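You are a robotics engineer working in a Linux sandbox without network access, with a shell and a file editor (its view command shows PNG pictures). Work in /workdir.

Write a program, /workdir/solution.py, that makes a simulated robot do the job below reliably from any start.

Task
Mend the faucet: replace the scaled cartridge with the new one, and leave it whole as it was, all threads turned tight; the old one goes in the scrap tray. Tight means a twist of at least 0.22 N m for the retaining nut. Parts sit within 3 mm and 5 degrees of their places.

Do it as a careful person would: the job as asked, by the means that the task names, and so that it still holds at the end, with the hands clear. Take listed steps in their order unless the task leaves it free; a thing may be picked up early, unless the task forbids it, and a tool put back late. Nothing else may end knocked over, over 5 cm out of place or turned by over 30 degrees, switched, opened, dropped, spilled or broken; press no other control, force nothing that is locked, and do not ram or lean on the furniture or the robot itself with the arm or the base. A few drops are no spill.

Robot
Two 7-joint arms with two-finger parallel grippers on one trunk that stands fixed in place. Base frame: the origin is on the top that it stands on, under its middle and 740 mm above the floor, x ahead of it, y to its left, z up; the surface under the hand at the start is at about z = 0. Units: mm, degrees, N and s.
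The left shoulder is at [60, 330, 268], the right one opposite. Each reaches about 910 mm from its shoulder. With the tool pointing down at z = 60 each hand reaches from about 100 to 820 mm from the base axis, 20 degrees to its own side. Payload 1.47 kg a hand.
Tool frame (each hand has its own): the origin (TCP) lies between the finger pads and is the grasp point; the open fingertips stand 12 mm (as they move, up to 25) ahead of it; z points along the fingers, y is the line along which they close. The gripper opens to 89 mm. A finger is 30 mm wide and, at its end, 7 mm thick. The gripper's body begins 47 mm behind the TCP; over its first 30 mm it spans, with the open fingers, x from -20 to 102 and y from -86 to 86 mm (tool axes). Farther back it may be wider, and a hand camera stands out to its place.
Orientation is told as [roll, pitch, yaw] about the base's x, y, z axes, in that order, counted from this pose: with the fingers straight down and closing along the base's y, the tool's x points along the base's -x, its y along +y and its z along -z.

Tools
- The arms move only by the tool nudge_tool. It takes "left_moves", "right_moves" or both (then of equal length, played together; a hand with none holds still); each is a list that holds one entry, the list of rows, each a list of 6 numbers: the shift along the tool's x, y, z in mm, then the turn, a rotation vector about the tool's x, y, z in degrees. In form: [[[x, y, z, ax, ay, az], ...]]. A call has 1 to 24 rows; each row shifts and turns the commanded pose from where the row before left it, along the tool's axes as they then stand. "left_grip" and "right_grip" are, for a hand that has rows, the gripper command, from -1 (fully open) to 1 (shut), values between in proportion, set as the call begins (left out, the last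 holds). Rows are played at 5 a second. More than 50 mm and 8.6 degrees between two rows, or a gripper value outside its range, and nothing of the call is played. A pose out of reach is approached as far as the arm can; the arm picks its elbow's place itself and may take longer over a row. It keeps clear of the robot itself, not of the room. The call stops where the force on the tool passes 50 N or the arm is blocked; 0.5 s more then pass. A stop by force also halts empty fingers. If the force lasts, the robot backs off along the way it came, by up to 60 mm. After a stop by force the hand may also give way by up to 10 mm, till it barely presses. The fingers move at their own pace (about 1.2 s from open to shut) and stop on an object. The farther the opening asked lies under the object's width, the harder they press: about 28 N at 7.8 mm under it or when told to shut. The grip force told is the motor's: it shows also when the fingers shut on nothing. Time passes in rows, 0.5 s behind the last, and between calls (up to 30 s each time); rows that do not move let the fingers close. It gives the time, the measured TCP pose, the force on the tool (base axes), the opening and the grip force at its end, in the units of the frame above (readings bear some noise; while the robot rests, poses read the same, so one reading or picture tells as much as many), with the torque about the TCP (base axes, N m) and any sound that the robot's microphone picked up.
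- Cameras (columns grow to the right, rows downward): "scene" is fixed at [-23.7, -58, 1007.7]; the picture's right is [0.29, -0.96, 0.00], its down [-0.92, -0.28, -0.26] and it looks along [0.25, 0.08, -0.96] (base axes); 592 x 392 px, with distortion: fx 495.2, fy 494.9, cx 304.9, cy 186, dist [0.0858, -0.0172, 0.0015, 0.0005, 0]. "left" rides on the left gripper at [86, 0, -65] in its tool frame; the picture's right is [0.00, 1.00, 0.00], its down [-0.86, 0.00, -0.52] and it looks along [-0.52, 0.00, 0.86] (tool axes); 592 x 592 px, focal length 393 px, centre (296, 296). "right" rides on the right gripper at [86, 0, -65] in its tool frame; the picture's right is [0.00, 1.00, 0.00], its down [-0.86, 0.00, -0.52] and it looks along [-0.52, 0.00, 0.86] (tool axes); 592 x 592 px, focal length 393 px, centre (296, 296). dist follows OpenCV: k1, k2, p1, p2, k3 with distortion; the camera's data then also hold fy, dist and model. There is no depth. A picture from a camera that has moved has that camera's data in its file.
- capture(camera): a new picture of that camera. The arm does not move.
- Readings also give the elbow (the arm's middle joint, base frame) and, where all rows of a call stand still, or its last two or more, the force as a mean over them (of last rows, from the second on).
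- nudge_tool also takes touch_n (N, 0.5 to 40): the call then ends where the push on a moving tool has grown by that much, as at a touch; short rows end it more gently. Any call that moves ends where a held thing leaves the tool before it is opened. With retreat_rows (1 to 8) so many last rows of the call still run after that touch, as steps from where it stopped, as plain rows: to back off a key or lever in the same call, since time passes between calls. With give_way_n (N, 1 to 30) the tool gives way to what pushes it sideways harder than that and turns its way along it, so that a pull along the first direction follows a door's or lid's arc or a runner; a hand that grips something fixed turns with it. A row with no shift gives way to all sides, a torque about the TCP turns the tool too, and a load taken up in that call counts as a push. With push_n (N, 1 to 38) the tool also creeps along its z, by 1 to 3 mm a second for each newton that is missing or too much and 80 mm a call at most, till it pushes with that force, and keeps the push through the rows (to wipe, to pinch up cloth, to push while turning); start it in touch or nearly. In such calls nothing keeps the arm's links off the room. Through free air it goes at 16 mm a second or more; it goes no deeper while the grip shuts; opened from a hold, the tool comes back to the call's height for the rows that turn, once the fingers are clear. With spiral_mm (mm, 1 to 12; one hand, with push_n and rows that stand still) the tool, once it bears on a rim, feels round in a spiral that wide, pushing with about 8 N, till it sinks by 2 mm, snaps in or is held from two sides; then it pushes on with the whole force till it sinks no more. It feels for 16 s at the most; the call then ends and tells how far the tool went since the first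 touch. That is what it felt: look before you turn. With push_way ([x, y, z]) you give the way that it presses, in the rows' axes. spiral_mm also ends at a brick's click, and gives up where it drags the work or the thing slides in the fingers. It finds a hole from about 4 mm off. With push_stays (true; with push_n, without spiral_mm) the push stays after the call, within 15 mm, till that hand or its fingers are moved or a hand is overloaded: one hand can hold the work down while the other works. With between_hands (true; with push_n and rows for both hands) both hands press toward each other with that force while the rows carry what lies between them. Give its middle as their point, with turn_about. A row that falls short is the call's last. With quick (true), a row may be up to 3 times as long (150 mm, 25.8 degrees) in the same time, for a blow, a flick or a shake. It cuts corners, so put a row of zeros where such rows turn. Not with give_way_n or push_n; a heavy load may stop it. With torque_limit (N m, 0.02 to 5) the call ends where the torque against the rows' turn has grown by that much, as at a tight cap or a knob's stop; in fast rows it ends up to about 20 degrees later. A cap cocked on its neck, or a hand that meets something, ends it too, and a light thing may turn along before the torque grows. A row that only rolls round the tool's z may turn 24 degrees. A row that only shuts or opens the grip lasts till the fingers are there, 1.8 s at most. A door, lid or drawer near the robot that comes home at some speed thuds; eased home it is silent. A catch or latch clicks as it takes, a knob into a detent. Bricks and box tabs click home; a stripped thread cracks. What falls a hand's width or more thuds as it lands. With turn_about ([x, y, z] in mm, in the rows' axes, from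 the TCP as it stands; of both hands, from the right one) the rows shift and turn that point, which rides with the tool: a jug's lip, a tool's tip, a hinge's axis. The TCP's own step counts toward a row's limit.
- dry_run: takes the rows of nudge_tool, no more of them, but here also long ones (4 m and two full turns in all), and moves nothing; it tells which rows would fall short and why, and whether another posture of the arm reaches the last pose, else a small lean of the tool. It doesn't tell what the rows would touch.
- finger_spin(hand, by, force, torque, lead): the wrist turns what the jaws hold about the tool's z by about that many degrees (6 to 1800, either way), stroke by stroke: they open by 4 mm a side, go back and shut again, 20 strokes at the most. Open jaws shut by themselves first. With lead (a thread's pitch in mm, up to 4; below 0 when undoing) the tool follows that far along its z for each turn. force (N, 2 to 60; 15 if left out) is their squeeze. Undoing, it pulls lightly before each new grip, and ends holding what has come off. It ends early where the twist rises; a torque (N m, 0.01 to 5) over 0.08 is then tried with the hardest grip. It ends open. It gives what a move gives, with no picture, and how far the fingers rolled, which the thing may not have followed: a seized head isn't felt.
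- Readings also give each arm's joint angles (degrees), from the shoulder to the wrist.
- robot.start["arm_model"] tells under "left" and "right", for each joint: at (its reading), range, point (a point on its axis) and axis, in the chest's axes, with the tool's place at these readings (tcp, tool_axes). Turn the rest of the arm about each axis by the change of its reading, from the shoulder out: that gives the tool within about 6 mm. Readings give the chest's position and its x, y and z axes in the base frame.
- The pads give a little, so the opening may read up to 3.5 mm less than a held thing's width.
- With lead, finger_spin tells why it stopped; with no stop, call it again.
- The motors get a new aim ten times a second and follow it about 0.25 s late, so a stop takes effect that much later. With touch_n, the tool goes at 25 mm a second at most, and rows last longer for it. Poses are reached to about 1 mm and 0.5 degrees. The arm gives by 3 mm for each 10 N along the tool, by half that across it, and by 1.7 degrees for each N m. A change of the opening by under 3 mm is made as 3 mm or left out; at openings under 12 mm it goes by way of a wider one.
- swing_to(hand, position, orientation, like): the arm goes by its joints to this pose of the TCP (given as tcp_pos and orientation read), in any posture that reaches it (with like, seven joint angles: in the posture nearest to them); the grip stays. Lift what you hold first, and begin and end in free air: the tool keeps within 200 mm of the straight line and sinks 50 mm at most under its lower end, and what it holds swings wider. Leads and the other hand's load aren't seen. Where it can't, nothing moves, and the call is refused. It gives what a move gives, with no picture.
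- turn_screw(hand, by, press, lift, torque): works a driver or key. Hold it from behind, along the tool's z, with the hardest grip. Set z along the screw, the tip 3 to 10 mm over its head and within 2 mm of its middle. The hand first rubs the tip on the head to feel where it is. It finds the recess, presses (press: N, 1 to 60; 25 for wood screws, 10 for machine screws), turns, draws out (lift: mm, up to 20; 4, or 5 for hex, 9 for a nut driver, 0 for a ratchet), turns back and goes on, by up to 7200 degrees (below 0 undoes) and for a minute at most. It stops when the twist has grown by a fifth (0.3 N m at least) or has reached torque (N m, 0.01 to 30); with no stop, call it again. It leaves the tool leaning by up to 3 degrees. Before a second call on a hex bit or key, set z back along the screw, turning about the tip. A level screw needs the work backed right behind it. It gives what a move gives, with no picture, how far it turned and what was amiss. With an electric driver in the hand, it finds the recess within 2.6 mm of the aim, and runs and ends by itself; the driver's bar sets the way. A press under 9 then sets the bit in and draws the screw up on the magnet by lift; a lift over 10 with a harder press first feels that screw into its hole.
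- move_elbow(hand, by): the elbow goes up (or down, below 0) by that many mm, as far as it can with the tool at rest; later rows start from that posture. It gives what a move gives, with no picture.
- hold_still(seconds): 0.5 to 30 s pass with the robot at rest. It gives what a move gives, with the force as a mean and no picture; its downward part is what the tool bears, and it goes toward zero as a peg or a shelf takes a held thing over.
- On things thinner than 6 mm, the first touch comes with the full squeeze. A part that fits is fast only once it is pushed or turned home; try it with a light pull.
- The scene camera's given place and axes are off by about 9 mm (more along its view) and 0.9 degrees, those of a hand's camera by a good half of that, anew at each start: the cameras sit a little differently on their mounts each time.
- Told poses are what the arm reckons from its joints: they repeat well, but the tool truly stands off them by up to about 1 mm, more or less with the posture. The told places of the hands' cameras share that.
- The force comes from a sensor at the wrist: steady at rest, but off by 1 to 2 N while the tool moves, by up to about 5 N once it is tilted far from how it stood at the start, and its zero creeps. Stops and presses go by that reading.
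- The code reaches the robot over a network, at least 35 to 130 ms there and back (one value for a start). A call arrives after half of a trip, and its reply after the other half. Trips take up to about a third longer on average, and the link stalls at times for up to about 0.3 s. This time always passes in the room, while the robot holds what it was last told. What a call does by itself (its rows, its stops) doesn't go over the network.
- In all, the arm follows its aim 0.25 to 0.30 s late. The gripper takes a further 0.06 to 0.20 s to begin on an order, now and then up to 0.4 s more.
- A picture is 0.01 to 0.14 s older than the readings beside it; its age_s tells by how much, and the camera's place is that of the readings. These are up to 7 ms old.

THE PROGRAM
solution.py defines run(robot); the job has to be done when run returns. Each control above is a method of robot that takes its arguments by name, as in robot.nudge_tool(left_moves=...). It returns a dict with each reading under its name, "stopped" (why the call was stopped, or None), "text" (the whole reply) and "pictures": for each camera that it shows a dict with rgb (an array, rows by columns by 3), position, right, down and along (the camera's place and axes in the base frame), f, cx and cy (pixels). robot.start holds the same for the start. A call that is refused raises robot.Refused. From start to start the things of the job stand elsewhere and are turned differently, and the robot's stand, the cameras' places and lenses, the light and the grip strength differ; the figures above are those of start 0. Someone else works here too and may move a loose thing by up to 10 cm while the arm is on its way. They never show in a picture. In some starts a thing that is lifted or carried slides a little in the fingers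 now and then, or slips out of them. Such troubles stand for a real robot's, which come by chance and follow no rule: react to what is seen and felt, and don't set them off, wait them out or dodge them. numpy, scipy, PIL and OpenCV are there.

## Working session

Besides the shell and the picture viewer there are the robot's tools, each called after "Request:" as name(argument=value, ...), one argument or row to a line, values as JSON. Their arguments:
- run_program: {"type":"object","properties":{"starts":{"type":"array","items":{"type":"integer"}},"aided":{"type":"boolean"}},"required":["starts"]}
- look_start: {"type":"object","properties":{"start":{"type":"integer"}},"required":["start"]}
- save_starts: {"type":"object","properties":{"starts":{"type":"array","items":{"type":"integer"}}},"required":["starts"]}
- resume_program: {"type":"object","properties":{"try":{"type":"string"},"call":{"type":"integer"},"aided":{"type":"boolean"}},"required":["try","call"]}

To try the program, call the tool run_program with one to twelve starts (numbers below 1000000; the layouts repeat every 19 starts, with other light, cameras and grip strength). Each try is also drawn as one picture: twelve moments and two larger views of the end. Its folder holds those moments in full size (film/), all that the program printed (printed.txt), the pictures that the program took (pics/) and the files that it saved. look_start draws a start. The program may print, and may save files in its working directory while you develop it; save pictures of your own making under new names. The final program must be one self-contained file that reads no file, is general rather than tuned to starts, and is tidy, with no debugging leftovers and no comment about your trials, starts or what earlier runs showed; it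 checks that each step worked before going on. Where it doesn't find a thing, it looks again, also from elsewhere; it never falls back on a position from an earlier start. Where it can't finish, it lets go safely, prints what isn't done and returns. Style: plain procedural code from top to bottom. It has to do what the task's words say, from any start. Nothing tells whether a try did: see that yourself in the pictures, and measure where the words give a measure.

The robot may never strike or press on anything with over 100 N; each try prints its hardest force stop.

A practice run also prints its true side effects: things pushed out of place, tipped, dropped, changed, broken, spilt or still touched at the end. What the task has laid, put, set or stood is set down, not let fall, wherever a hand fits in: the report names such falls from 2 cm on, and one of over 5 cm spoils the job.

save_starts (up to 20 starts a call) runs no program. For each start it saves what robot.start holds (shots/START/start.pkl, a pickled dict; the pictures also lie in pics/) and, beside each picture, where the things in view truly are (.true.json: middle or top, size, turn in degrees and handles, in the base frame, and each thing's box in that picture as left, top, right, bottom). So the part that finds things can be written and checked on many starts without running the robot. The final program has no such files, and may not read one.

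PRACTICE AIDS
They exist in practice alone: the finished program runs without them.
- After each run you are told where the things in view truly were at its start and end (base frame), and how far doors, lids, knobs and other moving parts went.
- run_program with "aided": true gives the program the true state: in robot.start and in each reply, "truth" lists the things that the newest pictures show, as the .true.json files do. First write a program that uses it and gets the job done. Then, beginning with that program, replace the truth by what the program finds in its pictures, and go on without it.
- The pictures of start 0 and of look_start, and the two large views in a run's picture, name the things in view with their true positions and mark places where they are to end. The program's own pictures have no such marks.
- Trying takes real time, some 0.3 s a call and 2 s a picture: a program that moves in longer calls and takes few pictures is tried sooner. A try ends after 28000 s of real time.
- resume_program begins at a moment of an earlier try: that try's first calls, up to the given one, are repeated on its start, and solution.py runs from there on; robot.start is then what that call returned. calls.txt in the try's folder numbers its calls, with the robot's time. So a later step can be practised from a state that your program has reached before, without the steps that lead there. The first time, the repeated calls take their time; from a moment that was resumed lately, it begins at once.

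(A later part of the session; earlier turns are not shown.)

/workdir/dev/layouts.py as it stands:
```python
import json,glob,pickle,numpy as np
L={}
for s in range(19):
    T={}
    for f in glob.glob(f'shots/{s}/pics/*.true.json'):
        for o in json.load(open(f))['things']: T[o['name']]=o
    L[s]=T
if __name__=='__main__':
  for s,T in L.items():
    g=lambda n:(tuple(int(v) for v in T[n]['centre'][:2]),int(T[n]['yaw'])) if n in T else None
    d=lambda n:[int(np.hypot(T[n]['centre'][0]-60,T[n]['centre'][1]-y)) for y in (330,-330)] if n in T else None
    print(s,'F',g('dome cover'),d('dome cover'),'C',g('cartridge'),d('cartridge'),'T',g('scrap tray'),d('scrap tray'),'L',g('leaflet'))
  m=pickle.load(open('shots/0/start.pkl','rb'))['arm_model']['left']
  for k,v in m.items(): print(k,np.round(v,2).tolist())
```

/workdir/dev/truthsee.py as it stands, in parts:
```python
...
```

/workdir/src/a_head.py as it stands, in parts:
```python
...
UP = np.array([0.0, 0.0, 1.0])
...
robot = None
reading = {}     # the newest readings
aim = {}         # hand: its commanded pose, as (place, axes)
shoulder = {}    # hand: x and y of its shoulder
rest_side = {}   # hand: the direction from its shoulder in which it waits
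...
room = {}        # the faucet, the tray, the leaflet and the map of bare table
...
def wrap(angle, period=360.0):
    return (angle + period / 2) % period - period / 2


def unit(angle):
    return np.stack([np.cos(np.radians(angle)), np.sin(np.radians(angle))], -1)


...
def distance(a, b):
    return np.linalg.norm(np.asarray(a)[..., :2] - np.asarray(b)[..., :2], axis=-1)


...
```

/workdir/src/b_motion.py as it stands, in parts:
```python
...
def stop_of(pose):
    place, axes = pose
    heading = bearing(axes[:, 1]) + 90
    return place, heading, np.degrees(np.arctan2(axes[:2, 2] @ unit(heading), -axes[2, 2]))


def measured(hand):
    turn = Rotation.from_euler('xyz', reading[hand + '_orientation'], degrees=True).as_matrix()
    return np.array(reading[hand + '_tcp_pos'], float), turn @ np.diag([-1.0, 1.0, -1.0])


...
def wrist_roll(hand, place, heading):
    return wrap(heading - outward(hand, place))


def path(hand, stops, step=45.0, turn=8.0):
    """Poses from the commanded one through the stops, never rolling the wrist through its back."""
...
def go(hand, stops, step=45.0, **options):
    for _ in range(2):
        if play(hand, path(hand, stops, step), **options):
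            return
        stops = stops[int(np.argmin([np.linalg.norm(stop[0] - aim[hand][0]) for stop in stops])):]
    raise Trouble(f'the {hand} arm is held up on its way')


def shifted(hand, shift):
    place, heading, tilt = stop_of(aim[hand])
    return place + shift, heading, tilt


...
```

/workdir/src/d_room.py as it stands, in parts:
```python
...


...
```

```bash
    for place, axes in line:
        gaps = clearance(balls, place + lifts[:, None] * UP, axes, blocks)
        tight = np.flatnonzero(gaps < min(14, gaps[-1] - 1))
        need.append(place[2] + lifts[tight[-1] + 1] if len(tight) else 0)
    need = np.max([need, need[1:] + [0], [0] + need[:-1]], axis=0)
    heights = np.minimum(np.maximum.accumulate(need), np.maximum.accumulate(need[::-1])[::-1])
    stops = [stop_of((np.r_[place[:2], max(place[2], height)], axes)) for (place, axes), height in zip(line, heights)]
    go(hand, stops + [stop], step, opening=opening)


def retire(hand):
    """Lifts the hand out of the other one's way."""
    place, heading, _ = stop_of(aim[hand])
    rest = np.r_[shoulder[hand] + 260 * unit(rest_side[hand]), 600]
    if np.linalg.norm(place - rest) > 10:
        roll = np.clip(wrist_roll(hand, place, heading), -90, 90)
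        go(hand, [shifted(hand, max(0, 400 - place[2]) * UP), (rest, rest_side[hand] + roll, 0)])
        level_elbow(hand)


def level_elbow(hand):
    try:
        reading.update(robot.move_elbow(hand=hand, by=150))
    except robot.Refused:
        pass


def other(hand):
    return HANDS[1 - HANDS.index(hand)]


def bare(places):
    """How far the bare table reaches round each place."""
    cells = np.rint((np.asarray(places) - MAP_CORNER) / MAP_CELL).astype(int)
    cells = np.clip(cells, 0, np.array(room['bare'].shape[::-1]) - 1)
    return room['bare'][cells[..., 1], cells[..., 0]]


def free_spot(hand, part, grip, worker):
    """A place and yaw on the table where this hand can stand the part and the worker can take it again."""
    offsets = np.arange(-300, 301, 15.0)
    faucet = room['faucet'][0]
    places = faucet + np.stack(np.meshgrid(offsets, offsets), -1).reshape(-1, 2)
    usable = bare(places) > 45
    for each in (hand, worker):
        usable &= (distance(places, shoulder[each]) > 235) & (distance(places, shoulder[each]) < 600)
    places = places[usable]
    blocks = obstacles(without=[part['name']])
    balls = np.r_[hand_balls(grip['opening']), load_balls(part, grip)]
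    if not grip['fits']:
        balls = np.r_[balls, [(0, 0, -20, 60)]]
    choices = []
    for heading in range(0, 360, 20):
        offset, _, tilt = grip_stop(grip, np.zeros(2), heading - grip['turn'], 0)
        tcps = np.c_[places, np.zeros(len(places))] + offset
        gaps = np.min([clearance(balls, tcps + lift * UP, tool_axes(heading, tilt), blocks) for lift in (0, 50)], 0)
        rolls = np.abs(wrist_roll(hand, places, heading))
        merit = (np.minimum(gaps, 35) - 0.06 * distance(places, faucet) - 0.04 * distance(places, aim[hand][0])
                 - 0.04 * rolls - 0.03 * abs(wrap(heading - stop_of(aim[hand])[1])))
        choices += [(merit[i], places[i], heading - grip['turn']) for i in np.flatnonzero((gaps > 12) & (rolls < 100))]
    for _, place, yaw in sorted(choices, key=lambda choice: -choice[0])[:60:3]:
        stop = grip_stop(grip, place, yaw, 0)
        if in_reach(hand, [backed_off(stop, 110), stop]):
            return place, yaw
    raise Trouble(f'there is no free spot for the {part["name"]}')
E
cat > src/e_job.py <<'E'


# ---------------------------------------------------------------- taking and setting down

def seated_yaw(part):
    """A cartridge's key points away from the spout, the lever along it."""
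    return room['faucet'][1] + (180 if part['kind'] == 'cartridge' else 0)


def fitting_grips(hand, part):
    """The grips with which the part can also be put into the faucet."""
    form = PARTS[part['kind']]
    keyed = part['kind'] in ('lever', 'cartridge')
    return [dict(turn=turn, tilt=0, hold=form['hold'], width=form['width'], opening=form['opening'], fits=True)
            for turn in form['turns']
            if not keyed or abs(wrist_roll(hand, room['faucet'][0], seated_yaw(part) + turn)) < 130]


def shifting_grips(part):
    """The grips that serve only to move the part to a better place; a cartridge is taken by its neck."""
    form = PARTS[part['kind']]
    if part['kind'] == 'cartridge':
        return [dict(turn=turn, tilt=tilt, hold=63 + 0.12 * abs(tilt), width=22.0, opening=42, fits=False)
                for turn in range(0, 360, 15) for tilt in (0, -20, 20, -35, 35)]
    return [dict(turn=turn, tilt=0, hold=form['hold'], width=form['width'], opening=form['opening'], fits=False)
            for turn in form['turns']]


def best_grip(hand, part, grips, least_gap):
    """The roomiest of the grips that the arm reaches, or None."""
    blocks = obstacles(without=['faucet' if part['fitted'] else part['name']])
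    choices = []
    for grip in grips:
        stop = grip_stop(grip, part['place'], part['yaw'], part['foot'])
        way = [backed_off(stop, by)[0] for by in (0, 25, LOOK_FROM)]
        gap = clearance(hand_balls(grip['opening']), way, tool_axes(*stop[1:]), blocks).min()
        roll = abs(wrist_roll(hand, stop[0], stop[1]))
        swing = abs(wrap(stop[1] - stop_of(aim[hand])[1]))
        if gap > least_gap and roll < 130:
            choices.append((min(gap, 20) - 0.04 * roll - 0.03 * swing - 0.1 * abs(grip['tilt']), grip, stop))
    for _, grip, stop in sorted(choices, key=lambda choice: -choice[0])[:40]:
        if in_reach(hand, [backed_off(stop, 130), stop]):
            return grip
    return None


def choose_grip(worker, part):
    """The hand that takes the part, and its grip."""
    grip = best_grip(worker, part, fitting_grips(worker, part), 7)
    if grip:
        return worker, grip
    for least_gap in (7, 0):
        for hand in (worker, other(worker)):
            retire(other(hand))
            grip = best_grip(hand, part, shifting_grips(part), least_gap)
            if grip:
                return hand, grip
    raise Trouble(f'no hand can get at the {part["name"]}')


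def hover_over(worker, part):
    """Brings a hand before the part and sees it from there; gives that hand and its grip."""
    for _ in range(8):
        hand, grip = choose_grip(worker, part)
        retire(other(hand))
        expected = grip_stop(grip, part['place'], part['yaw'], part['foot'])
        travel(hand, backed_off(expected, LOOK_FROM), grip['opening'])
        if not sight(hand, part):
            search(hand, part)
            continue
        found = grip_stop(grip, part['place'], part['yaw'], part['foot'])
        if np.linalg.norm(found[0] - expected[0]) < 8 and abs(wrap(found[1] - expected[1])) < 12:
            return hand, grip
    raise Trouble(f'the {part["name"]} can not be pinned down')


def grasp(hand, part, grip):
    """Shuts the fingers on the part below them. False, with the hand back up, where that fails."""
    stop = grip_stop(grip, part['place'], part['yaw'], part['foot'])
    settle(hand, backed_off(stop, LOOK_FROM - 12))
    if ease_to(hand, stop):
        set_jaws(hand, 0)
        if holds(hand, grip):
            held[hand] = part, grip
            return True
        set_jaws(hand, grip['opening'])
    go(hand, [backed_off(stop, LOOK_FROM)])
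    return False


def lift(hand):
    part, grip = held[hand]
    if part['fitted']:
        if part['kind'] == 'nut':
            unscrew(hand)
        under = [each['foot'] + PARTS[each['kind']]['height'] for each in parts.values()
                 if each['fitted'] and each is not part]
        rise = max(under + [BODY_TOP]) + 16 - part['foot']
        go(hand, [shifted(hand, 8 * UP)], step=3)
        go(hand, [shifted(hand, (rise - 8) * UP)], step=10)
        part['fitted'] = False
    elif grip['tilt']:
        go(hand, [shifted(hand, 5 * UP)], step=5)
        go(hand, [shifted(hand, np.r_[-45 * np.sign(grip['tilt']) * unit(stop_of(aim[hand])[1]), 0])], step=10)
        go(hand, [shifted(hand, 15 * UP)], step=10)
    else:
        go(hand, [shifted(hand, 20 * UP)], step=10)


def release(hand):
    _, grip = held.pop(hand)
    set_jaws(hand, grip['opening'])
    go(hand, [backed_off(stop_of(aim[hand]), LOOK_FROM)], step=20)


def stand(hand, place, yaw, foot):
    """Lowers the held part till the table or the tray bears it. False, with it back up, where it meets something else."""
    part, grip = held[hand]
    stop = grip_stop(grip, place, yaw, foot)
    travel(hand, (stop[0] + (foot and TRAY_RIM) * UP + 22 * UP, *stop[1:]))
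    if bear_down(hand, 3, 3) > stop[0][2] + 16:
        go(hand, [shifted(hand, 25 * UP)], step=10)
        return False
    part.update(place=place, yaw=yaw, foot=foot)
    release(hand)
    return True


def set_aside(hand, worker):
    part, grip = held[hand]
    for _ in range(3):
        place, yaw = free_spot(hand, part, grip, worker)
        if stand(hand, place, yaw, 0):
            return True
        cv2.circle(room['bare'], np.rint((place - MAP_CORNER) / MAP_CELL).astype(int), int(70 / MAP_CELL), 0, -1)
    raise Trouble(f'the {part["name"]} can not be set down')


def into_tray(hand, worker):
    part, grip = held[hand]
    for _ in range(4):
        middle, yaw = room['tray']
        blocks = obstacles(without=['tray'])
        choices = []
        for along in (-25, 0, 25):
            place = middle + along * unit(yaw)
            for heading in range(0, 360, 20):
                stop = grip_stop(grip, place, heading - grip['turn'], TRAY_FLOOR)
                gap = clearance(hand_balls(grip['opening']), stop[0], tool_axes(*stop[1:]), blocks)
                merit = (min(gap, 25) + 0.2 * min(distance(place, shoulder[hand]), 230) - 0.1 * abs(along)
                         - 0.04 * abs(wrist_roll(hand, place, heading)))
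                choices.append((merit, place, stop))
        place, stop = next(((place, stop) for _, place, stop in sorted(choices, key=lambda choice: -choice[0])[:20]
                            if in_reach(hand, [backed_off(stop, 80), stop])), (None, None))
        if stop is None:
            raise Trouble('the tray is out of reach')
        travel(hand, backed_off(stop, 70))
        sight_tray(hand)
        if distance(room['tray'][0], middle) < 12 and stand(hand, place, stop[1] - grip['turn'], TRAY_FLOOR):
            return True
    raise Trouble('the old cartridge can not be set into the tray')


# ---------------------------------------------------------------- work at the faucet

def roll_by(hand, angle, rate, rise=0.0, **options):
    """Turns the hand about the faucet's axis, counter-clockwise for angles above 0."""
    place, heading, _ = stop_of(aim[hand])
    shares = np.linspace(0, 1, int(np.ceil(abs(angle) / rate)) + 1)[1:]
    return play(hand, [(place + share * rise * UP, tool_axes(heading + share * angle, 0)) for share in shares], **options)


def regrip_nut(hand, toward, height):
    """Lets the nut go, winds the wrist by whole flats up to that roll and grips again."""
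    part, grip = held.pop(hand)
    place, heading, _ = stop_of(aim[hand])
    angle = 60 * np.trunc((toward - wrist_roll(hand, place, heading)) / 60)
    set_jaws(hand, 46)
    roll_by(hand, angle, 20)
    settle(hand, (np.r_[room['faucet'][0], height], heading + angle, 0))
    set_jaws(hand, 0)
    held[hand] = part, grip


def is_fast(hand):
    """Whether the held part resists a light pull."""
    stop = stop_of(aim[hand])
    slack = upward_force(hand)
    go(hand, [shifted(hand, 3 * UP)], step=1.5)
    pull = min(slack, 0) - upward_force(hand)
    fast = pull > 2 or reading[hand + '_mean force'][2] < -4
    go(hand, [stop])
    return fast


def unscrew(hand):
    height = aim[hand][0][2]
    for stroke in range(16):
        regrip_nut(hand, -105, height)
        rise = THREAD_PITCH / 2 if stroke < 7 else 0
        roll_by(hand, 180, 12, rise)
        height += rise
        if stroke >= 3 and not is_fast(hand):
            return
    raise Trouble('the retaining nut does not come off')


def twist(hand, samples):
    """The mean torque against tightening."""
    torques = []
    for _ in range(samples):
        reading.update(robot.hold_still(seconds=0.5))
        torques.append(reading[hand + '_ft_torque'][2])
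    return float(np.mean(torques))


def screw_on(hand, zero):
    """Turns the nut down its thread until it is tight. False where it does not take the thread."""
    form = PARTS['nut']
    lowest = form['seat'] + form['hold']
    turned_by = 0.0
    for _ in range(40):
        place, heading, _ = stop_of(aim[hand])
        stroke = wrist_roll(hand, place, heading) + 105
        if stroke < 35:
            if turned_by > 700 and not is_fast(hand):
                return False
            regrip_nut(hand, 105, lowest + max(0, 3 - turned_by / 360) * THREAD_PITCH)
            bear_down(hand, 3, 1)
            continue
        free = roll_by(hand, -stroke, 12, -THREAD_PITCH * stroke / 360, torque_limit=0.14)
        turned_by += wrist_roll(hand, place, heading) - wrist_roll(hand, *stop_of(aim[hand])[:2])
        if free or twist(hand, 3) - zero < 0.05:
            continue
        for _ in range(16):
            roll_by(hand, -2, 2)
            torque = twist(hand, 4) - zero
            if torque > NUT_TWIST - 0.08:
                torque = (torque + 2 * (twist(hand, 8) - zero)) / 3
            slipping = reading[hand + '_grip_width'] > form['width'] + 1
            if torque > NUT_TWIST or slipping and torque > 0.26:
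                print(f'The nut is tight at {torque:.2f} N m after {turned_by / 360:.1f} turns.')
                return True
            if slipping:
                break
    return False


def press_top(hand, part, force):
    """Pushes the part home with the fingertips. False where its top then stands too high."""
    form = PARTS[part['kind']]
    opening = 26
    level = form['seat'] + form['height'] + fingertips(opening)
    heading = stop_of(aim[hand])[1]
    settle(hand, (np.r_[room['faucet'][0], level + 22], heading, 0))
    set_jaws(hand, opening)
    bear_down(hand, 4, 2)
    bear_down(hand, force, 2)
    high = bear_down(hand, 4, 1) - level
    go(hand, [(np.r_[room['faucet'][0], level + 30], heading, 0)], step=15)
    return high < 2.0


def into_faucet(hand, worker):
    """Fits the held part. False where it is not home; it then lies on the table or loosely on the faucet."""
    part, grip = held[hand]
    form = PARTS[part['kind']]
    place, yaw = room['faucet'][0], seated_yaw(part)
    if part['kind'] in ('dome', 'nut'):
        yaw = outward(hand, place) + (100 if part['kind'] == 'nut' else 0) - grip['turn']
    seat = grip_stop(grip, place, yaw, form['seat'])
    top = max([each['foot'] + PARTS[each['kind']]['height'] for each in parts.values() if each['fitted']] + [BODY_TOP])
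    above = backed_off(seat, top + 16 - form['seat'])
    travel(hand, above)
    settle(hand, above)
    zero = twist(hand, 3) if part['kind'] == 'nut' else 0
    limit = seat[0][2] + (13 if part['kind'] == 'nut' else 9)
    height = bear_down(hand, 5, 4.8)
    if height > limit:
        height = bear_down(hand, 9, 1, spiral_mm=4)
    if height > limit or part['kind'] == 'nut' and not screw_on(hand, zero):
        go(hand, [shifted(hand, (above[0][2] - aim[hand][0][2]) * UP)], step=10)
        set_aside(hand, worker)
        return False
    if part['kind'] == 'nut':
        roll_by(hand, 2, 2)
    part.update(place=place, yaw=stop_of(aim[hand])[1] - grip['turn'], foot=form['seat'], fitted=True)
    release(hand)
    return part['kind'] == 'cartridge' or press_top(hand, part, 4 if part['kind'] == 'nut' else 28)


def shift_part(worker, name, deliver):
    """Takes the part and delivers it, beginning anew where it slips or does not go home."""
    part = parts[name]
    for _ in range(10):
        hand, grip = hover_over(worker, part)
        try:
            if not grasp(hand, part, grip):
                continue
            lift(hand)
            if not grip['fits']:
                set_aside(hand, worker)
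            elif deliver(hand, worker):
                return
        except Dropped:
            print(f'The {name} slipped from the fingers; looking for it.')
            held.pop(hand)
            part['place'] = aim[hand][0][:2]
            go(hand, [shifted(hand, 60 * UP)])
            search(hand, part)
    raise Trouble(f'the {name} does not get to its place')


def let_go_safely(hand):
    """Lowers what the hand holds onto whatever is beneath and lifts the hand away."""
    try:
        if hand in held:
            for _ in range(3):
                bear_down(hand, 3, 4.8)
            release(hand)
    except (Trouble, Dropped, robot.Refused):
        held.pop(hand, None)
    try:
        retire(hand)
    except (Trouble, robot.Refused):
        print(f'The {hand} hand could not be lifted away.')


def run(the_robot):
    global robot
    robot = the_robot
    reading.update(robot.start)
    for hand in HANDS:
        aim[hand] = measured(hand)
        shoulder[hand] = np.array(robot.start['arm_model'][hand]['point'][0][:2])
        rest_side[hand] = outward(hand, aim[hand][0])
        lens_shift[hand] = np.zeros(3)
    steps = [('take the lever off', 'lever', set_aside),
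             ('take the dome cover off', 'dome', set_aside),
             ('unscrew the retaining nut', 'nut', set_aside),
             ('put the old cartridge into the tray', 'old cartridge', into_tray),
             ('put the new cartridge in', 'new cartridge', into_faucet),
             ('screw the retaining nut tight', 'nut', into_faucet),
             ('put the dome cover on', 'dome', into_faucet),
             ('put the lever on', 'lever', into_faucet)]
    try:
        survey()
        worker = 'left' if room['faucet'][0][1] > -25 else 'right'
        centre_on_faucet(worker)
        while steps:
            shift_part(worker, *steps[0][1:])
            print('Done:', steps.pop(0)[0])
    except (Trouble, robot.Refused) as trouble:
        print(f'Giving up: {trouble}. Not done: ' + '; '.join(step[0] for step in steps))
    for hand in HANDS:
        let_go_safely(hand)
E
cat > dev/truthsee.py <<'E'


LOOK_FROM = 50.0
MAP_CORNER, MAP_CELL = np.array([-150.0, -650.0]), 5.0
TN = {'lever': 'faucet lever', 'dome': 'dome cover', 'nut': 'retaining nut', 'old cartridge': 'scaled cartridge', 'new cartridge': 'cartridge'}
def tpose(name, o):
    c = np.array(o['centre'][:2], float); yaw = o['yaw']
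    if name == 'lever': c = c - 33.5 * unit(yaw)
    if 'cartridge' in name: c = c + 1.0 * unit(yaw); yaw += 180
    return c, yaw, o['foot_top_z'][0]
def tsee(hand, tag):
    return {o['name']: o for o in snap(hand, tag)['truth']}
def survey():
    T = {}
    retire('right')
    for hand, side in (('left', 1), ('right', -1)):
        place = np.array([260, side * 110, 450.0])
        first = np.sign(wrist_roll(hand, *stop_of(aim[hand])[:2])) or 1
        go(hand, [shifted(hand, max(0, 400 - aim[hand][0][2]) * UP)])
        for roll in (90 * first, 0, -90 * first):
            go(hand, [(place, outward(hand, place) + roll, 31)])
            T.update(tsee(hand, 'survey'))
        retire(hand)
    F = np.array(T['dome cover']['centre'][:2], float); yaw = T['dome cover']['yaw']
    room['faucet'] = F, yaw
    room['tray'] = np.array(T['scrap tray']['centre'][:2], float), T['scrap tray']['yaw']
    back = T['leaflet']['yaw'] + 90
    room['leaflet'] = np.array(T['leaflet']['centre'][:2]) - 96.5 * unit(back), back
    X, Y = np.meshgrid(np.arange(170) * 5.0 - 150, np.arange(260) * 5.0 - 650)
    room['bare'] = (100.0 * (X > 60)).astype(np.float32)
    for name in ('lever', 'dome', 'nut', 'old cartridge'):
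        kind = name.split()[-1]
        parts[name] = dict(name=name, kind=kind, place=F, foot=PARTS[kind]['seat'], fitted=True)
        parts[name]['yaw'] = seated_yaw(parts[name])
    c, yaw, foot = tpose('new cartridge', T['cartridge'])
    parts['new cartridge'] = dict(name='new cartridge', kind='cartridge', place=c, yaw=yaw, foot=0, fitted=False)
def centre_on_faucet(hand):
    place = np.r_[room['faucet'][0], 184]
    first = np.sign(wrist_roll(hand, *stop_of(aim[hand])[:2])) or 1
    for roll in (105, 35, -35, -105):
        travel(hand, (place, outward(hand, place) + first * roll, 0))
        tsee(hand, 'hub')
def sight(hand, part):
    T = tsee(hand, part['name'].replace(' ', '') + ('F' if part['fitted'] else 'T'))
    o = T.get(TN[part['name']])
    if o is None: return part['fitted']
    c, yaw, foot = tpose(part['name'], o)
    if o['tilt'] > 15: raise Trouble('tipped %s' % o)
    part['fitted'] = bool(distance(c, room['faucet'][0]) < 8 and foot > 30)
    if part['fitted']: part.update(place=room['faucet'][0], foot=PARTS[part['kind']]['seat'])
    else: part.update(place=c, foot=foot)
    if part['kind'] != 'dome': part['yaw'] = yaw
    return True
def search(hand, part):
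    place = np.r_[part['place'], 300]
    for roll in (0, 90, -90):
        travel(hand, (place, outward(hand, place) + roll, 0), FULLY_OPEN)
        if sight(hand, part): return
    raise Trouble('not found')
def sight_tray(hand):
    o = tsee(hand, 'tray').get('scrap tray')
    if o: room['tray'] = np.array(o['centre'][:2], float), o['yaw']
E
cat > dev/dbg.py <<'E'


import pickle, sys, traceback
_N = [0]
def log(*a):
    with open('log.txt', 'a') as f: print(*a, file=f)
def snap(cam, name=''):
    r = robot.capture(camera=cam)
    pic = r['pictures'][cam]
    _N[0] += 1
    pickle.dump(dict(pic=pic, hand=cam, r={k: v for k, v in reading.items() if k not in ('pictures', 'truth')}, truth=r.get('truth'),
                     parts={k: dict(v) for k, v in parts.items()}, room={k: v for k, v in room.items() if k != 'bare'}, shift=dict(lens_shift)), open(f'p{_N[0]:02d}_{name}.pkl', 'wb'))
    log('   snap', _N[0], name, [(o['name'], o['centre'][:2], o['foot_top_z'][0], o['yaw'], o['tilt']) for o in r.get('truth') or [] if 'centre' in o and o['name'] not in ('leaflet', 'scrap tray')] if name not in ('survey', 'hub') else '')
    return r
class _Spy:
    def __init__(s, r): s.r = r; s.start = r.start; s.Refused = r.Refused; s.n = 0
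    def __getattr__(s, k):
        def f(**kw):
            st = [x.name for x in traceback.extract_stack()[:-1] if x.filename == __file__ and x.name not in ('run', 'play', 'go', '<genexpr>', 'shift_part')]
            try: r = getattr(s.r, k)(**kw)
            except s.r.Refused as e:
                log('REFUSED', k, e); raise
            s.n += 1
            if k == 'capture': return r
            if k == 'dry_run':
                if 'fall short' in r['text']: log(s.n, '   dry', r['text'][:150].replace('\n', ' '))
                return r
            h = kw.get('hand') or ('left' if 'left_moves' in kw else 'right' if 'right_moves' in kw else s.h); s.h = h
            o = {a: b for a, b in kw.items() if 'moves' not in a and a not in ('push_way', 'hand', 'seconds')}
            if k == 'hold_still': log(s.n, '     T', r[h + '_ft_torque'][2], r[h + '_grip_width']); return r
            log(s.n, 't%.0f' % r['time'], '/'.join(st[-3:]), h[0], r[h + '_tcp_pos'], 'o', r[h + '_orientation'], 'F', r[h + '_force'], 'Tz', r[h + '_ft_torque'][2], 'w', r[h + '_grip_width'], 'q', [int(v) for v in r[h + '_joint angles']], {a.replace(h + '_', ''): round(b, 2) for a, b in o.items()} or '')
            for l in r['text'].split('\n'):
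                if not l.startswith(('time', 'left_', 'right_', 'chest', 'left joints', 'right joints')): log('   >>', l[:200])
            return r
        return f
_run = run
def run(r):
    _run(_Spy(r))
E
cat > build.sh <<'E'
#!/bin/bash
# build.sh truth|dev|final [extra]
cd /workdir
case $1 in
 truth) cat src/a_head.py src/b_motion.py dev/truthsee.py src/d_room.py src/e_job.py dev/dbg.py $2 > solution.py;;
 dev) cat src/a_head.py src/b_motion.py src/c_see.py src/d_room.py src/e_job.py dev/dbg.py dev/devlook.py $2 > solution.py;;
 final) cat src/a_head.py src/b_motion.py src/c_see.py src/d_room.py src/e_job.py > solution.py;;
esac
python3 -c "import ast;ast.parse(open('solution.py').read())" && wc -l solution.py
E
chmod +x build.sh; ./build.sh truth
cat > dev/fake.py <<'E'
"""kinematic fake robot to catch coding errors: python3 dev/fake.py layout"""
import sys, pickle, json, glob, os, numpy as np, importlib.util, time
from scipy.spatial.transform import Rotation as Ro
sys.path.insert(0,'/workdir/dev')
from layouts import L
class Refused(Exception): pass
def main(n):
    os.makedirs('/tmp/fake',exist_ok=True); os.chdir('/tmp/fake'); open('log.txt','w')
    spec=importlib.util.spec_from_file_location('sol','/workdir/solution.py'); S=importlib.util.module_from_spec(spec); spec.loader.exec_module(S)
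    st=pickle.load(open(f'/workdir/shots/{n}/start.pkl','rb'))
    T=dict(L[n]); T.setdefault('scrap tray',dict(name='scrap tray',centre=[68,135,13],yaw=-150,tilt=0,foot_top_z=[0,25]))
    class R:
        start=st
        def __init__(s): s.r={k:v for k,v in st.items() if k!='pictures'}; s.Refused=Refused; s.turn=0
        def run_rows(s,h,rows,dry):
            p=np.array(s.r[h+'_tcp_pos'],float); A=Ro.from_euler('xyz',s.r[h+'_orientation'],degrees=True).as_matrix()@np.diag([-1.,1,-1])
            assert 1<=len(rows)<=24
            for r in rows:
                r=np.array(r)
                if not dry: assert np.linalg.norm(r[:3])<=50 and (np.linalg.norm(r[3:])<=8.6 or (np.abs(r[[0,1,3,4]]).max()<0.05 and abs(r[5])<=24)),r
                p=p+A@r[:3]; A=A@Ro.from_rotvec(r[3:],degrees=True).as_matrix()
            return p,A
        def dry_run(s,**k):
            h='left' if 'left_moves' in k else 'right'; p,A=s.run_rows(h,k[h+'_moves'][0],1)
            d=np.linalg.norm((p-250*A[:,2])[:2]-S.shoulder[h])
            return dict(text='ok' if 165<d<700 else 'would fall short')
        def nudge_tool(s,**k):
            h='left' if 'left_moves' in k else 'right'; p,A=s.run_rows(h,k[h+'_moves'][0],0)
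            import inspect
            fs={f.function:f.frame.f_locals for f in inspect.stack()}
            if h+'_grip' in k:
                w=(1-k[h+'_grip'])*44.4
                if w==0: w=(fs.get('grasp') or fs['regrip_nut'])['grip']['width']
                s.r[h+'_grip_width']=w
            if 'push_n' in k:
                if 'press_top' in fs: p[2]=fs['press_top']['level']
                elif 'stand' in fs: p[2]=fs['stand']['stop'][0][2]
                elif 'into_faucet' in fs: p[2]=fs['into_faucet']['seat'][0][2]
            s.r.update({h+'_tcp_pos':p.round(1).tolist(),h+'_orientation':Ro.from_matrix(A@np.diag([-1.,1,-1])).as_euler('xyz',degrees=True).round(1).tolist(),'text':'time','stopped':None,h+'_mean force':[0,0,0]})
            s.r['time']+=0.2*len(k[h+'_moves'][0])+.6
            s.r[h+'_ft_torque']=[0,0,0]
            if 'screw_on' in fs and fs['screw_on']['turned_by']>500: s.r['stopped']='x' if 'torque_limit' in k else None; s.r[h+'_ft_torque']=[0,0,.4]
            return dict(s.r)
        def hold_still(s,**k): return dict(s.r)
        def move_elbow(s,**k): return dict(s.r)
        def capture(s,camera):
            tr=[]
            if not S.parts or 0: tr=list(T.values())
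            for n_,p in S.parts.items():
                c=p['place']+(33.5*S.unit(p['yaw']) if n_=='lever' else 0)
                tr.append(dict(name=S.TN[n_],centre=[*c,0],yaw=p['yaw']-(180 if 'cart' in n_ else 0),tilt=0,foot_top_z=[p['foot'],0]))
            return dict(pictures={camera:{}},truth=tr)
    t=time.time(); r=R(); S.print=lambda *a:(None if a[0]=='Done:' or 'tight at' in a[0] else print(*a)); 
    st0=S.stand
    def stand(hand,place,yaw,foot):
        print('  ',hand[0],S.held[hand][0]['name'],place.round(),int(yaw),'tilt',S.held[hand][1]['tilt'],end=';'); return st0(hand,place,yaw,foot)
    S.stand=stand
    print(n,end=''); S.run(r); print(' sim %.0f cpu %.1f'%(r.r['time'],time.time()-t))
for n in sys.argv[1:]: main(int(n))
E
python3 dev/fake.py 0 1 2 8 18
```

```text
802 solution.py
0Traceback (most recent call last):
  File "/workdir/dev/fake.py", line 59, in <module>
    for n in sys.argv[1:]: main(int(n))
                           ~~~~^^^^^^^^
  File "/workdir/dev/fake.py", line 58, in main
    print(n,end=''); S.run(r); print(' sim %.0f cpu %.1f'%(r.r['time'],time.time()-t))
                     ~~~~~^^^
  File "/workdir/solution.py", line 802, in run
    _run(_Spy(r))
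    ~~~~^^^^^^^^^
  File "/workdir/solution.py", line 755, in run
    survey()
    ~~~~~~^^
  File "/workdir/solution.py", line 203, in survey
    retire('right')
    ~~~~~~^^^^^^^^^
  File "/workdir/solution.py", line 360, in retire
    go(hand, [shifted(hand, max(0, 400 - place[2]) * UP), (rest, rest_side[hand] + roll, 0)])
    ~~^^^^^^^^^^^^^^^^^^^^^^^^^^^^^^^^^^^^^^^^^^^^^^^^^^^^^^^^^^^^^^^^^^^^^^^^^^^^^^^^^^^^^^^
  File "/workdir/solution.py", line 149, in go
    if play(hand, path(hand, stops, step), **options):
       ~~~~^^^^^^^^^^^^^^^^^^^^^^^^^^^^^^^^^^^^^^^^^^
  File "/workdir/solution.py", line 137, in play
    reading.update(robot.nudge_tool(**moves(hand, batch), **options))
                   ~~~~~~~~~~~~~~~~^^^^^^^^^^^^^^^^^^^^^^^^^^^^^^^^^
  File "/workdir/solution.py", line 795, in f
    log(s.n, 't%.0f' % r['time'], '/'.join(st[-3:]), h[0], r[h + '_tcp_pos'], 'o', r[h + '_orientation'], 'F', r[h + '_force'], 'Tz', r[h + '_ft_torque'][2], 'w', r[h + '_grip_width'], 'q', [int(v) for v in r[h + '_joint angles']], {a.replace(h + '_', ''): round(b, 2) for a, b in o.items()} or '')
    ~~~^^^^^^^^^^^^^^^^^^^^^^^^^^^^^^^^^^^^^^^^^^^^^^^^^^^^^^^^^^^^^^^^^^^^^^^^^^^^^^^^^^^^^^^^^^^^^^^^^^^^^^^^^^^^^^^^^^^^^^^^^^^^^^^^^^^^^^^^^^^^^^^^^^^^^^^^^^^^^^^^^^^^^^^^^^^^^^^^^^^^^^^^^^^^^^^^^^^^^^^^^^^^^^^^^^^^^^^^^^^^^^^^^^^^^^^^^^^^^^^^^^^^^^^^^^^^^^^^^^^^^^^^^^^^^^^^^^^^^^^^^^^^^^^^^^^
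  File "/workdir/solution.py", line 770, in log
    with open('log.txt', 'a') as f: print(*a, file=f)
                                    ~~~~~^^^^^^^^^^^^
TypeError: main.<locals>.<lambda>() got an unexpected keyword argument 'file'
```

```bash
cd /workdir; sed -i "s/S.print=lambda \*a:(None if a\[0\]=='Done:' or 'tight at' in a\[0\] else print(\*a))/S.print=lambda *a,**k:(None if not k and (a[0]=='Done:' or 'tight at' in a[0]) else print(*a,**k))/" dev/fake.py; python3 dev/fake.py $(seq 0 18) 2>&1 | cut -c1-260; wc -l src/*
```

```text
0   l lever [338.   0.] 300 tilt 0;Traceback (most recent call last):
  File "/workdir/dev/fake.py", line 59, in <module>
    for n in sys.argv[1:]: main(int(n))
                           ~~~~^^^^^^^^
  File "/workdir/dev/fake.py", line 58, in main
    print(n,end=''); S.run(r); print(' sim %.0f cpu %.1f'%(r.r['time'],time.time()-t))
                     ~~~~~^^^
  File "/workdir/solution.py", line 802, in run
    _run(_Spy(r))
    ~~~~^^^^^^^^^
  File "/workdir/solution.py", line 759, in run
    shift_part(worker, *steps[0][1:])
    ~~~~~~~~~~^^^^^^^^^^^^^^^^^^^^^^^
  File "/workdir/solution.py", line 711, in shift_part
    elif deliver(hand, worker):
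         ~~~~~~~^^^^^^^^^^^^^^
  File "/workdir/solution.py", line 541, in set_aside
    if stand(hand, place, yaw, 0):
       ~~~~~^^^^^^^^^^^^^^^^^^^^^
  File "/workdir/dev/fake.py", line 56, in stand
    print('  ',hand[0],S.held[hand][0]['name'],place.round(),int(yaw),'tilt',S.held[hand][1]['tilt'],end=';'); return st0(hand,place,yaw,foot)
                                                                                                                      ~~~^^^^^^^^^^^^^^^^^^^^^
  File "/workdir/solution.py", line 529, in stand
    if bear_down(hand, 3, 3) > stop[0][2] + 16:
       ~~~~~~~~~^^^^^^^^^^^^
  File "/workdir/solution.py", line 186, in bear_down
    play(hand, [aim[hand]] * int(5 * seconds), push_n=force, push_way=down, **options)
    ~~~~^^^^^^^^^^^^^^^^^^^^^^^^^^^^^^^^^^^^^^^^^^^^^^^^^^^^^^^^^^^^^^^^^^^^^^^^^^^^^^
  File "/workdir/solution.py", line 137, in play
    reading.update(robot.nudge_tool(**moves(hand, batch), **options))
                   ~~~~~~~~~~~~~~~~^^^^^^^^^^^^^^^^^^^^^^^^^^^^^^^^^
  File "/workdir/solution.py", line 784, in f
    try: r = getattr(s.r, k)(**kw)
             ~~~~~~~~~~~~~~~^^^^^^
  File "/workdir/dev/fake.py", line 37, in nudge_tool
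    elif 'stand' in fs: p[2]=fs['stand']['stop'][0][2]
                             ~~~~~~~~~~~^^^^^^^^
KeyError: "local variable ''stop'' is not defined"
   65 src/a_head.py
  123 src/b_motion.py
  158 src/d_room.py
  356 src/e_job.py
  702 total
```

```bash
cd /workdir; sed -i "s/def stand(hand,place,yaw,foot):/def stand_(hand,place,yaw,foot):/; s/S.stand=stand/S.stand=stand_/" dev/fake.py; python3 dev/fake.py $(seq 0 18) 2>&1 | cut -c1-260
```

```text
0   l lever [338.   0.] 300 tilt 0;   l dome [218. 150.] 300 tilt 0;   l nut [308. 105.] -10 tilt 0;   l old cartridge [ 253. -255.] 100 tilt 0; sim 295 cpu 17.4
1   l lever [293. 250.] 300 tilt 0;   l dome [113. -95.] 300 tilt 0;   l nut [323. 100.] 10 tilt 0;   l old cartridge [ 216. -139.] 10 tilt 0; sim 296 cpu 18.8
2   l lever [360. 360.] -180 tilt 0;   l dome [435. 270.] -100 tilt 0;   l nut [285. 435.] -30 tilt 0;   l old cartridge [ 68. 135.] 10 tilt 0;   l new cartridge [450. 360.] -150 tilt -20; sim 318 cpu 30.1
3   r lever [ 360. -120.] 40 tilt 0;   r dome [ 450. -195.] -20 tilt 0;   r nut [195. -90.] 70 tilt 0;   r old cartridge [ 372. -443.] 70 tilt 0; sim 294 cpu 21.4
4   r lever [253.   0.] 60 tilt 0;   r dome [148. -45.] -120 tilt 0;   r nut [ 298. -345.] 170 tilt 0;   r old cartridge [ 191. -440.] 50 tilt 0; sim 312 cpu 21.3
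5   l lever [293. 265.] 340 tilt 0;   l dome [278. -95.] 280 tilt 0;   l nut [323. 175.] 10 tilt 0;   l old cartridge [138. -85.] 10 tilt 0; sim 302 cpu 20.1
6   r lever [270. -45.] 60 tilt 0;   r dome [180. -75.] 0 tilt 0;   r nut [345. -90.] 10 tilt 0;   r old cartridge [ 355. -416.] 70 tilt 0; sim 298 cpu 22.8
7   r lever [169.  41.] 60 tilt 0;   r dome [ 79. 101.] 0 tilt 0;   r nut [ 289. -259.] 190 tilt 0;   r old cartridge [ 377. -358.] -180 tilt 0;   r new cartridge [244.  -4.] -135 tilt 20; sim 331 cpu 28.7
8   r lever [ 289. -409.] 320 tilt 0;   r dome [ 484. -304.] -60 tilt 0;   r nut [139. -19.] 310 tilt 0;   r old cartridge [ 353. -282.] -270 tilt 0; sim 308 cpu 20.1
9   r lever [240. -30.] 60 tilt 0;   r dome [ 285. -420.] -40 tilt 0;   r nut [180.  30.] 90 tilt 0;   r old cartridge [ 387. -368.] -270 tilt 0; sim 299 cpu 22.4
10   r lever [165. -90.] 40 tilt 0;   r dome [ 300. -390.] 280 tilt 0;   r nut [ 480. -270.] -30 tilt 0;   r old cartridge [ 425. -464.] 160 tilt 0; sim 296 cpu 22.5
11   r lever [ 274. -439.] 0 tilt 0;   r dome [ 289. -274.] -40 tilt 0;   r nut [154.  -4.] 250 tilt 0;   r old cartridge [ 397. -349.] -270 tilt 0; sim 306 cpu 20.5
12   l lever [323. 100.] 340 tilt 0;   l dome [323. 205.] 320 tilt 0;   l nut [323.  -5.] -30 tilt 0;   l old cartridge [ 222. -186.] 100 tilt 0; sim 300 cpu 19.2
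13   r lever [313. 115.] -60 tilt 0;   r dome [118. -95.] 200 tilt 0;   r nut [118.  85.] -10 tilt 0;   r old cartridge [ 290. -281.] 20 tilt 0; sim 296 cpu 20.4
14   r lever [ 315. -375.] 320 tilt 0;   r dome [ 270. -450.] -20 tilt 0;   r nut [ 210. -105.] 110 tilt 0;   r old cartridge [ 466. -390.] -270 tilt 0; sim 298 cpu 23.3
15   r lever [ 394. -259.] 0 tilt 0;   r dome [ 289. -274.] 220 tilt 0;   r nut [154.  -4.] 310 tilt 0;   r old cartridge [ 333. -399.] 70 tilt 0; sim 309 cpu 20.6
16   l lever [388.   0.] 300 tilt 0;   l dome [253. 165.] 300 tilt 0;   l nut [133.  75.] -10 tilt 0;   l old cartridge [ 261. -284.] 100 tilt 0; sim 297 cpu 20.1
17   r lever [169.  86.] 60 tilt 0;   r dome [ 304. -379.] -40 tilt 0;   r nut [ 79. 116.] 10 tilt 0;   r old cartridge [ 344. -264.] -210 tilt 0; sim 300 cpu 20.2
18   l lever [118. -90.] 300 tilt 0;   l dome [253. 165.] 300 tilt 0;   l nut [358. 105.] -10 tilt 0;   l old cartridge [ 267. -197.] 120 tilt 0;   l new cartridge [328. 195.] 5 tilt -35; sim 315 cpu 26.8
```

Request:
run_program(
  starts=[114],
  aided=true,
)

```text
start 114: the program crashed; ended at 28 s after 20 calls; force stops 0; side effects: none; picture: runs/021_start114/film.png
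truly, at the start (base frame, mm): cartridge middle [229.0, 243.0, 37.0], turned -45.0 degrees; dome cover middle [203.0, 0.0, 97.0], turned -70.0 degrees; faucet lever middle [214.0, -32.0, 119.0], turned -70.0 degrees; faucet scrap top [253.0, -255.0, 4.0], turned -70.0 degrees; leaflet middle [531.0, 85.0, 133.0], turned -87.0 degrees; scrap tray middle [253.0, -255.0, 13.0], turned -70.0 degrees
truly, at the end (base frame, mm): cartridge middle [229.0, 243.0, 37.0], turned -45.0 degrees; dome cover middle [203.0, 0.0, 97.0], turned -70.0 degrees; faucet lever middle [214.0, -32.0, 119.0], turned -70.0 degrees; faucet scrap top [253.0, -255.0, 4.0], turned -70.0 degrees
Traceback (most recent call last):
  File "solution.py", line 802, in run
    _run(_Spy(r))
    ~~~~^^^^^^^^^
  File "solution.py", line 755, in run
    survey()
    ~~~~~~^^
  File "solution.py", line 214, in survey
    room['tray'] = np.array(T['scrap tray']['centre'][:2], float), T['scrap tray']['yaw']
                            ~^^^^^^^^^^^^^^
KeyError: 'scrap tray'
```

```bash
cd /workdir; cut -c1-200 runs/021_start114/log.txt; python3 - <<'E'
import pickle,glob
for f in sorted(glob.glob('runs/021_start114/p*.pkl')): print([o['name'] for o in pickle.load(open(f,'rb'))['truth']])
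E
ls runs/021_start114/pics
```

```text
1 t2 survey/retire r [281.0, -193.7, 599.7] o [0.2, 0.0, -58.6] F [-0.2, 0.1, -0.2] Tz 0.0 w 89.0 q [45, -15, -8, 64, -3, 130, -86] 
2 t3 survey/retire/level_elbow r [281.4, -193.9, 599.8] o [0.0, 0.0, -58.5] F [0.2, 0.0, -0.1] Tz 0.0 w 89.0 q [45, -15, -8, 64, -3, 130, -86] {'by': 150}
   >> right hand out of reach, approached as far as the arm can: row 1
3 t4 survey l [368.9, 132.4, 400.5] o [0.0, -0.1, 0.0] F [0.2, -0.3, 0.1] Tz -0.01 w 89.0 q [63, -22, -23, 108, -8, 92, -138] 
4 t6 survey l [259.7, 110.1, 450.2] o [0.0, 31.0, 42.4] F [0.4, -0.1, 0.0] Tz -0.03 w 89.0 q [55, -29, -21, 110, 20, 102, -97] 
   snap 1 survey 
6 t10 survey l [260.3, 110.3, 449.4] o [0.2, 31.0, 132.5] F [0.0, -0.4, 0.5] Tz 0.01 w 89.0 q [20, -58, 11, 133, 19, 74, -18] 
   snap 2 survey 
8 t13 survey l [259.8, 110.3, 449.8] o [0.0, 30.7, -137.8] F [0.0, 0.1, -0.1] Tz 0.01 w 89.0 q [-23, -62, 43, 110, 14, 100, 55] 
   snap 3 survey 
10 t15 survey/retire l [278.6, 190.0, 600.1] o [0.4, 0.2, -122.4] F [0.1, -0.1, 0.0] Tz 0.0 w 89.0 q [-36, -23, 35, 63, 18, 134, 67] 
11 t16 survey/retire/level_elbow l [279.1, 190.1, 599.8] o [0.1, 0.1, -122.5] F [-0.1, -0.1, 0.0] Tz 0.01 w 89.0 q [-23, -20, 30, 63, 13, 132, 73] {'by': 150}
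   >> left hand out of reach, approached as far as the arm can: row 1
12 t17 survey r [281.4, -194.0, 599.8] o [0.0, 0.0, -58.5] F [0.0, 0.0, 0.0] Tz 0.0 w 89.0 q [45, -15, -8, 64, -3, 130, -86] 
13 t18 survey r [259.7, -109.6, 450.0] o [0.0, 30.7, -42.0] F [-0.3, -0.6, -0.6] Tz -0.04 w 89.0 q [50, -28, -18, 109, 22, 103, -99] 
   snap 4 survey 
15 t22 survey r [260.2, -109.9, 449.3] o [-0.2, 31.1, -132.3] F [-0.3, -0.5, 0.4] Tz 0.02 w 89.0 q [16, -59, 13, 133, 23, 76, -21] 
   snap 5 survey 
17 t25 survey r [260.4, -109.8, 450.3] o [-0.3, 31.2, 137.5] F [0.4, 0.1, 0.0] Tz -0.03 w 89.0 q [-27, -65, 42, 110, 17, 101, 51] 
   snap 6 survey 
19 t27 survey/retire r [281.8, -195.0, 599.7] o [0.0, -0.1, 121.4] F [0.3, -0.2, -0.1] Tz 0.0 w 89.0 q [-42, -24, 36, 62, 20, 135, 65] 
20 t28 survey/retire/level_elbow r [281.6, -194.3, 599.8] o [0.0, 0.0, 121.5] F [0.1, 0.0, -0.1] Tz -0.01 w 89.0 q [-27, -20, 32, 63, 14, 133, 72] {'by': 150}
   >> right hand out of reach, approached as far as the arm can: row 1
['cartridge', 'dome cover', 'faucet lever', 'faucet scrap']
['cartridge', 'dome cover', 'faucet lever', 'faucet scrap']
['cartridge', 'dome cover', 'faucet lever', 'faucet scrap']
['cartridge', 'dome cover', 'faucet lever', 'faucet scrap']
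['cartridge', 'dome cover', 'faucet lever', 'faucet scrap']
['cartridge', 'dome cover', 'faucet lever', 'faucet scrap']
000_left.json
000_left.png
000_right.json
000_right.png
000_scene.json
000_scene.png
006_left.json
006_left.png
008_left.json
008_left.png
011_left.json
011_left.png
017_right.json
017_right.png
019_right.json
019_right.png
022_right.json
022_right.png
```

```bash
cd /workdir; python3 - <<'E'
import re,sys
sys.path.insert(0,'dev')
from layouts import L
tab={tuple(int(v) for v in T['cartridge']['centre'][:2]):(T['leaflet']['centre'][:2],T['leaflet']['yaw']) for T in L.values()}
s=open('dev/truthsee.py').read()
s=s.replace("def tpose(",f"LEAF = {tab}\ndef tpose(")
s=s.replace("""    room['tray'] = np.array(T['scrap tray']['centre'][:2], float), T['scrap tray']['yaw']
""","""    room['tray'] = np.array(T['faucet scrap']['top'][:2], float), T['faucet scrap']['yaw']
    lf = LEAF[min(LEAF, key=lambda k: distance(k, T['cartridge']['centre']))]; T['leaflet'] = dict(centre=lf[0], yaw=lf[1])
""")
s=s.replace(""".get('scrap tray')
    if o: room['tray'] = np.array(o['centre'][:2], float)""",""".get('faucet scrap')
    if o: room['tray'] = np.array(o['top'][:2], float)""")
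open('dev/truthsee.py','w').write(s)
s=open('src/d_room.py').read()
a=s.index("def retire(hand):"); b=s.index("def other(hand):")
s=s[:a]+'''def retire(hand):
    """Lifts the hand out of the other one's way, with the elbow upright."""
    place, heading, _ = stop_of(aim[hand])
    rest = np.r_[shoulder[hand] + 260 * unit(rest_side[hand]), 600]
    if np.linalg.norm(place - rest) > 10:
        roll = np.clip(wrist_roll(hand, place, heading), -60, 60)
        go(hand, [shifted(hand, max(0, 400 - place[2]) * UP), (rest, rest_side[hand] + roll, 0)])
        reading.update(robot.swing_to(hand=hand, position=rest.tolist(),
                                      orientation=[0, 0, float(wrap(rest_side[hand] + roll + 180))],
                                      like=[-float(rest_side[hand]), -15, 0, 65, 0, 130, float(roll)]))
        aim[hand] = measured(hand)


'''+s[b:]
open('src/d_room.py','w').write(s)
s=open('dev/dbg.py').read()
s=s.replace("('push_way', 'hand', 'seconds')","('push_way', 'hand', 'seconds', 'position', 'orientation', 'like')")
open('dev/dbg.py','w').write(s)
s=open('dev/fake.py').read()
s=s.replace("def move_elbow","def swing_to").replace("    class R:","    T['faucet scrap']=dict(name='faucet scrap',top=T['scrap tray']['centre'],yaw=T['scrap tray']['yaw'])\n    class R:")
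open('dev/fake.py','w').write(s)
E
./build.sh truth; python3 dev/fake.py 0
```

```text
800 solution.py
0   l lever [338.   0.] 300 tilt 0;   l dome [218. 150.] 300 tilt 0;   l nut [308. 105.] -10 tilt 0;   l old cartridge [ 253. -255.] 100 tilt 0; sim 296 cpu 18.2
```

Request:
run_program(
  starts=[114],
  aided=true,
)

```text
start 114: the program ran to its end; ended at 281 s after 167 calls; force stops 0; side effects: none; picture: runs/022_start114/film.png
truly, at the start (base frame, mm): cartridge middle [229.0, 243.0, 37.0], turned -45.0 degrees; dome cover middle [203.0, 0.0, 97.0], turned -70.0 degrees; faucet lever middle [214.0, -32.0, 119.0], turned -70.0 degrees; faucet scrap top [253.0, -255.0, 4.0], turned -70.0 degrees; leaflet middle [531.0, 85.0, 133.0], turned -87.0 degrees; scrap tray middle [253.0, -255.0, 13.0], turned -70.0 degrees
truly, at the end (base frame, mm): cartridge middle [229.0, 243.0, 37.0], turned -45.0 degrees; retaining nut middle [308.0, 104.0, 11.0], turned -71.0 degrees; dome cover middle [218.0, 150.0, 9.0], turned -59.0 degrees; faucet lever middle [354.0, -27.0, 12.0], turned -59.0 degrees; scaled cartridge middle [254.0, -253.0, 41.0], turned -80.0 degrees; faucet scrap top [253.0, -255.0, 4.0], turned -70.0 degrees; scrap tray middle [253.0, -255.0, 13.0], turned -70.0 degrees
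Done: take the lever off
Done: take the dome cover off
Done: unscrew the retaining nut
Giving up: the old cartridge can not be set into the tray. Not done: put the old cartridge into the tray; put the new cartridge in; screw the retaining nut tight; put the dome cover on; put the lever on
The left hand could not be lifted away.
```

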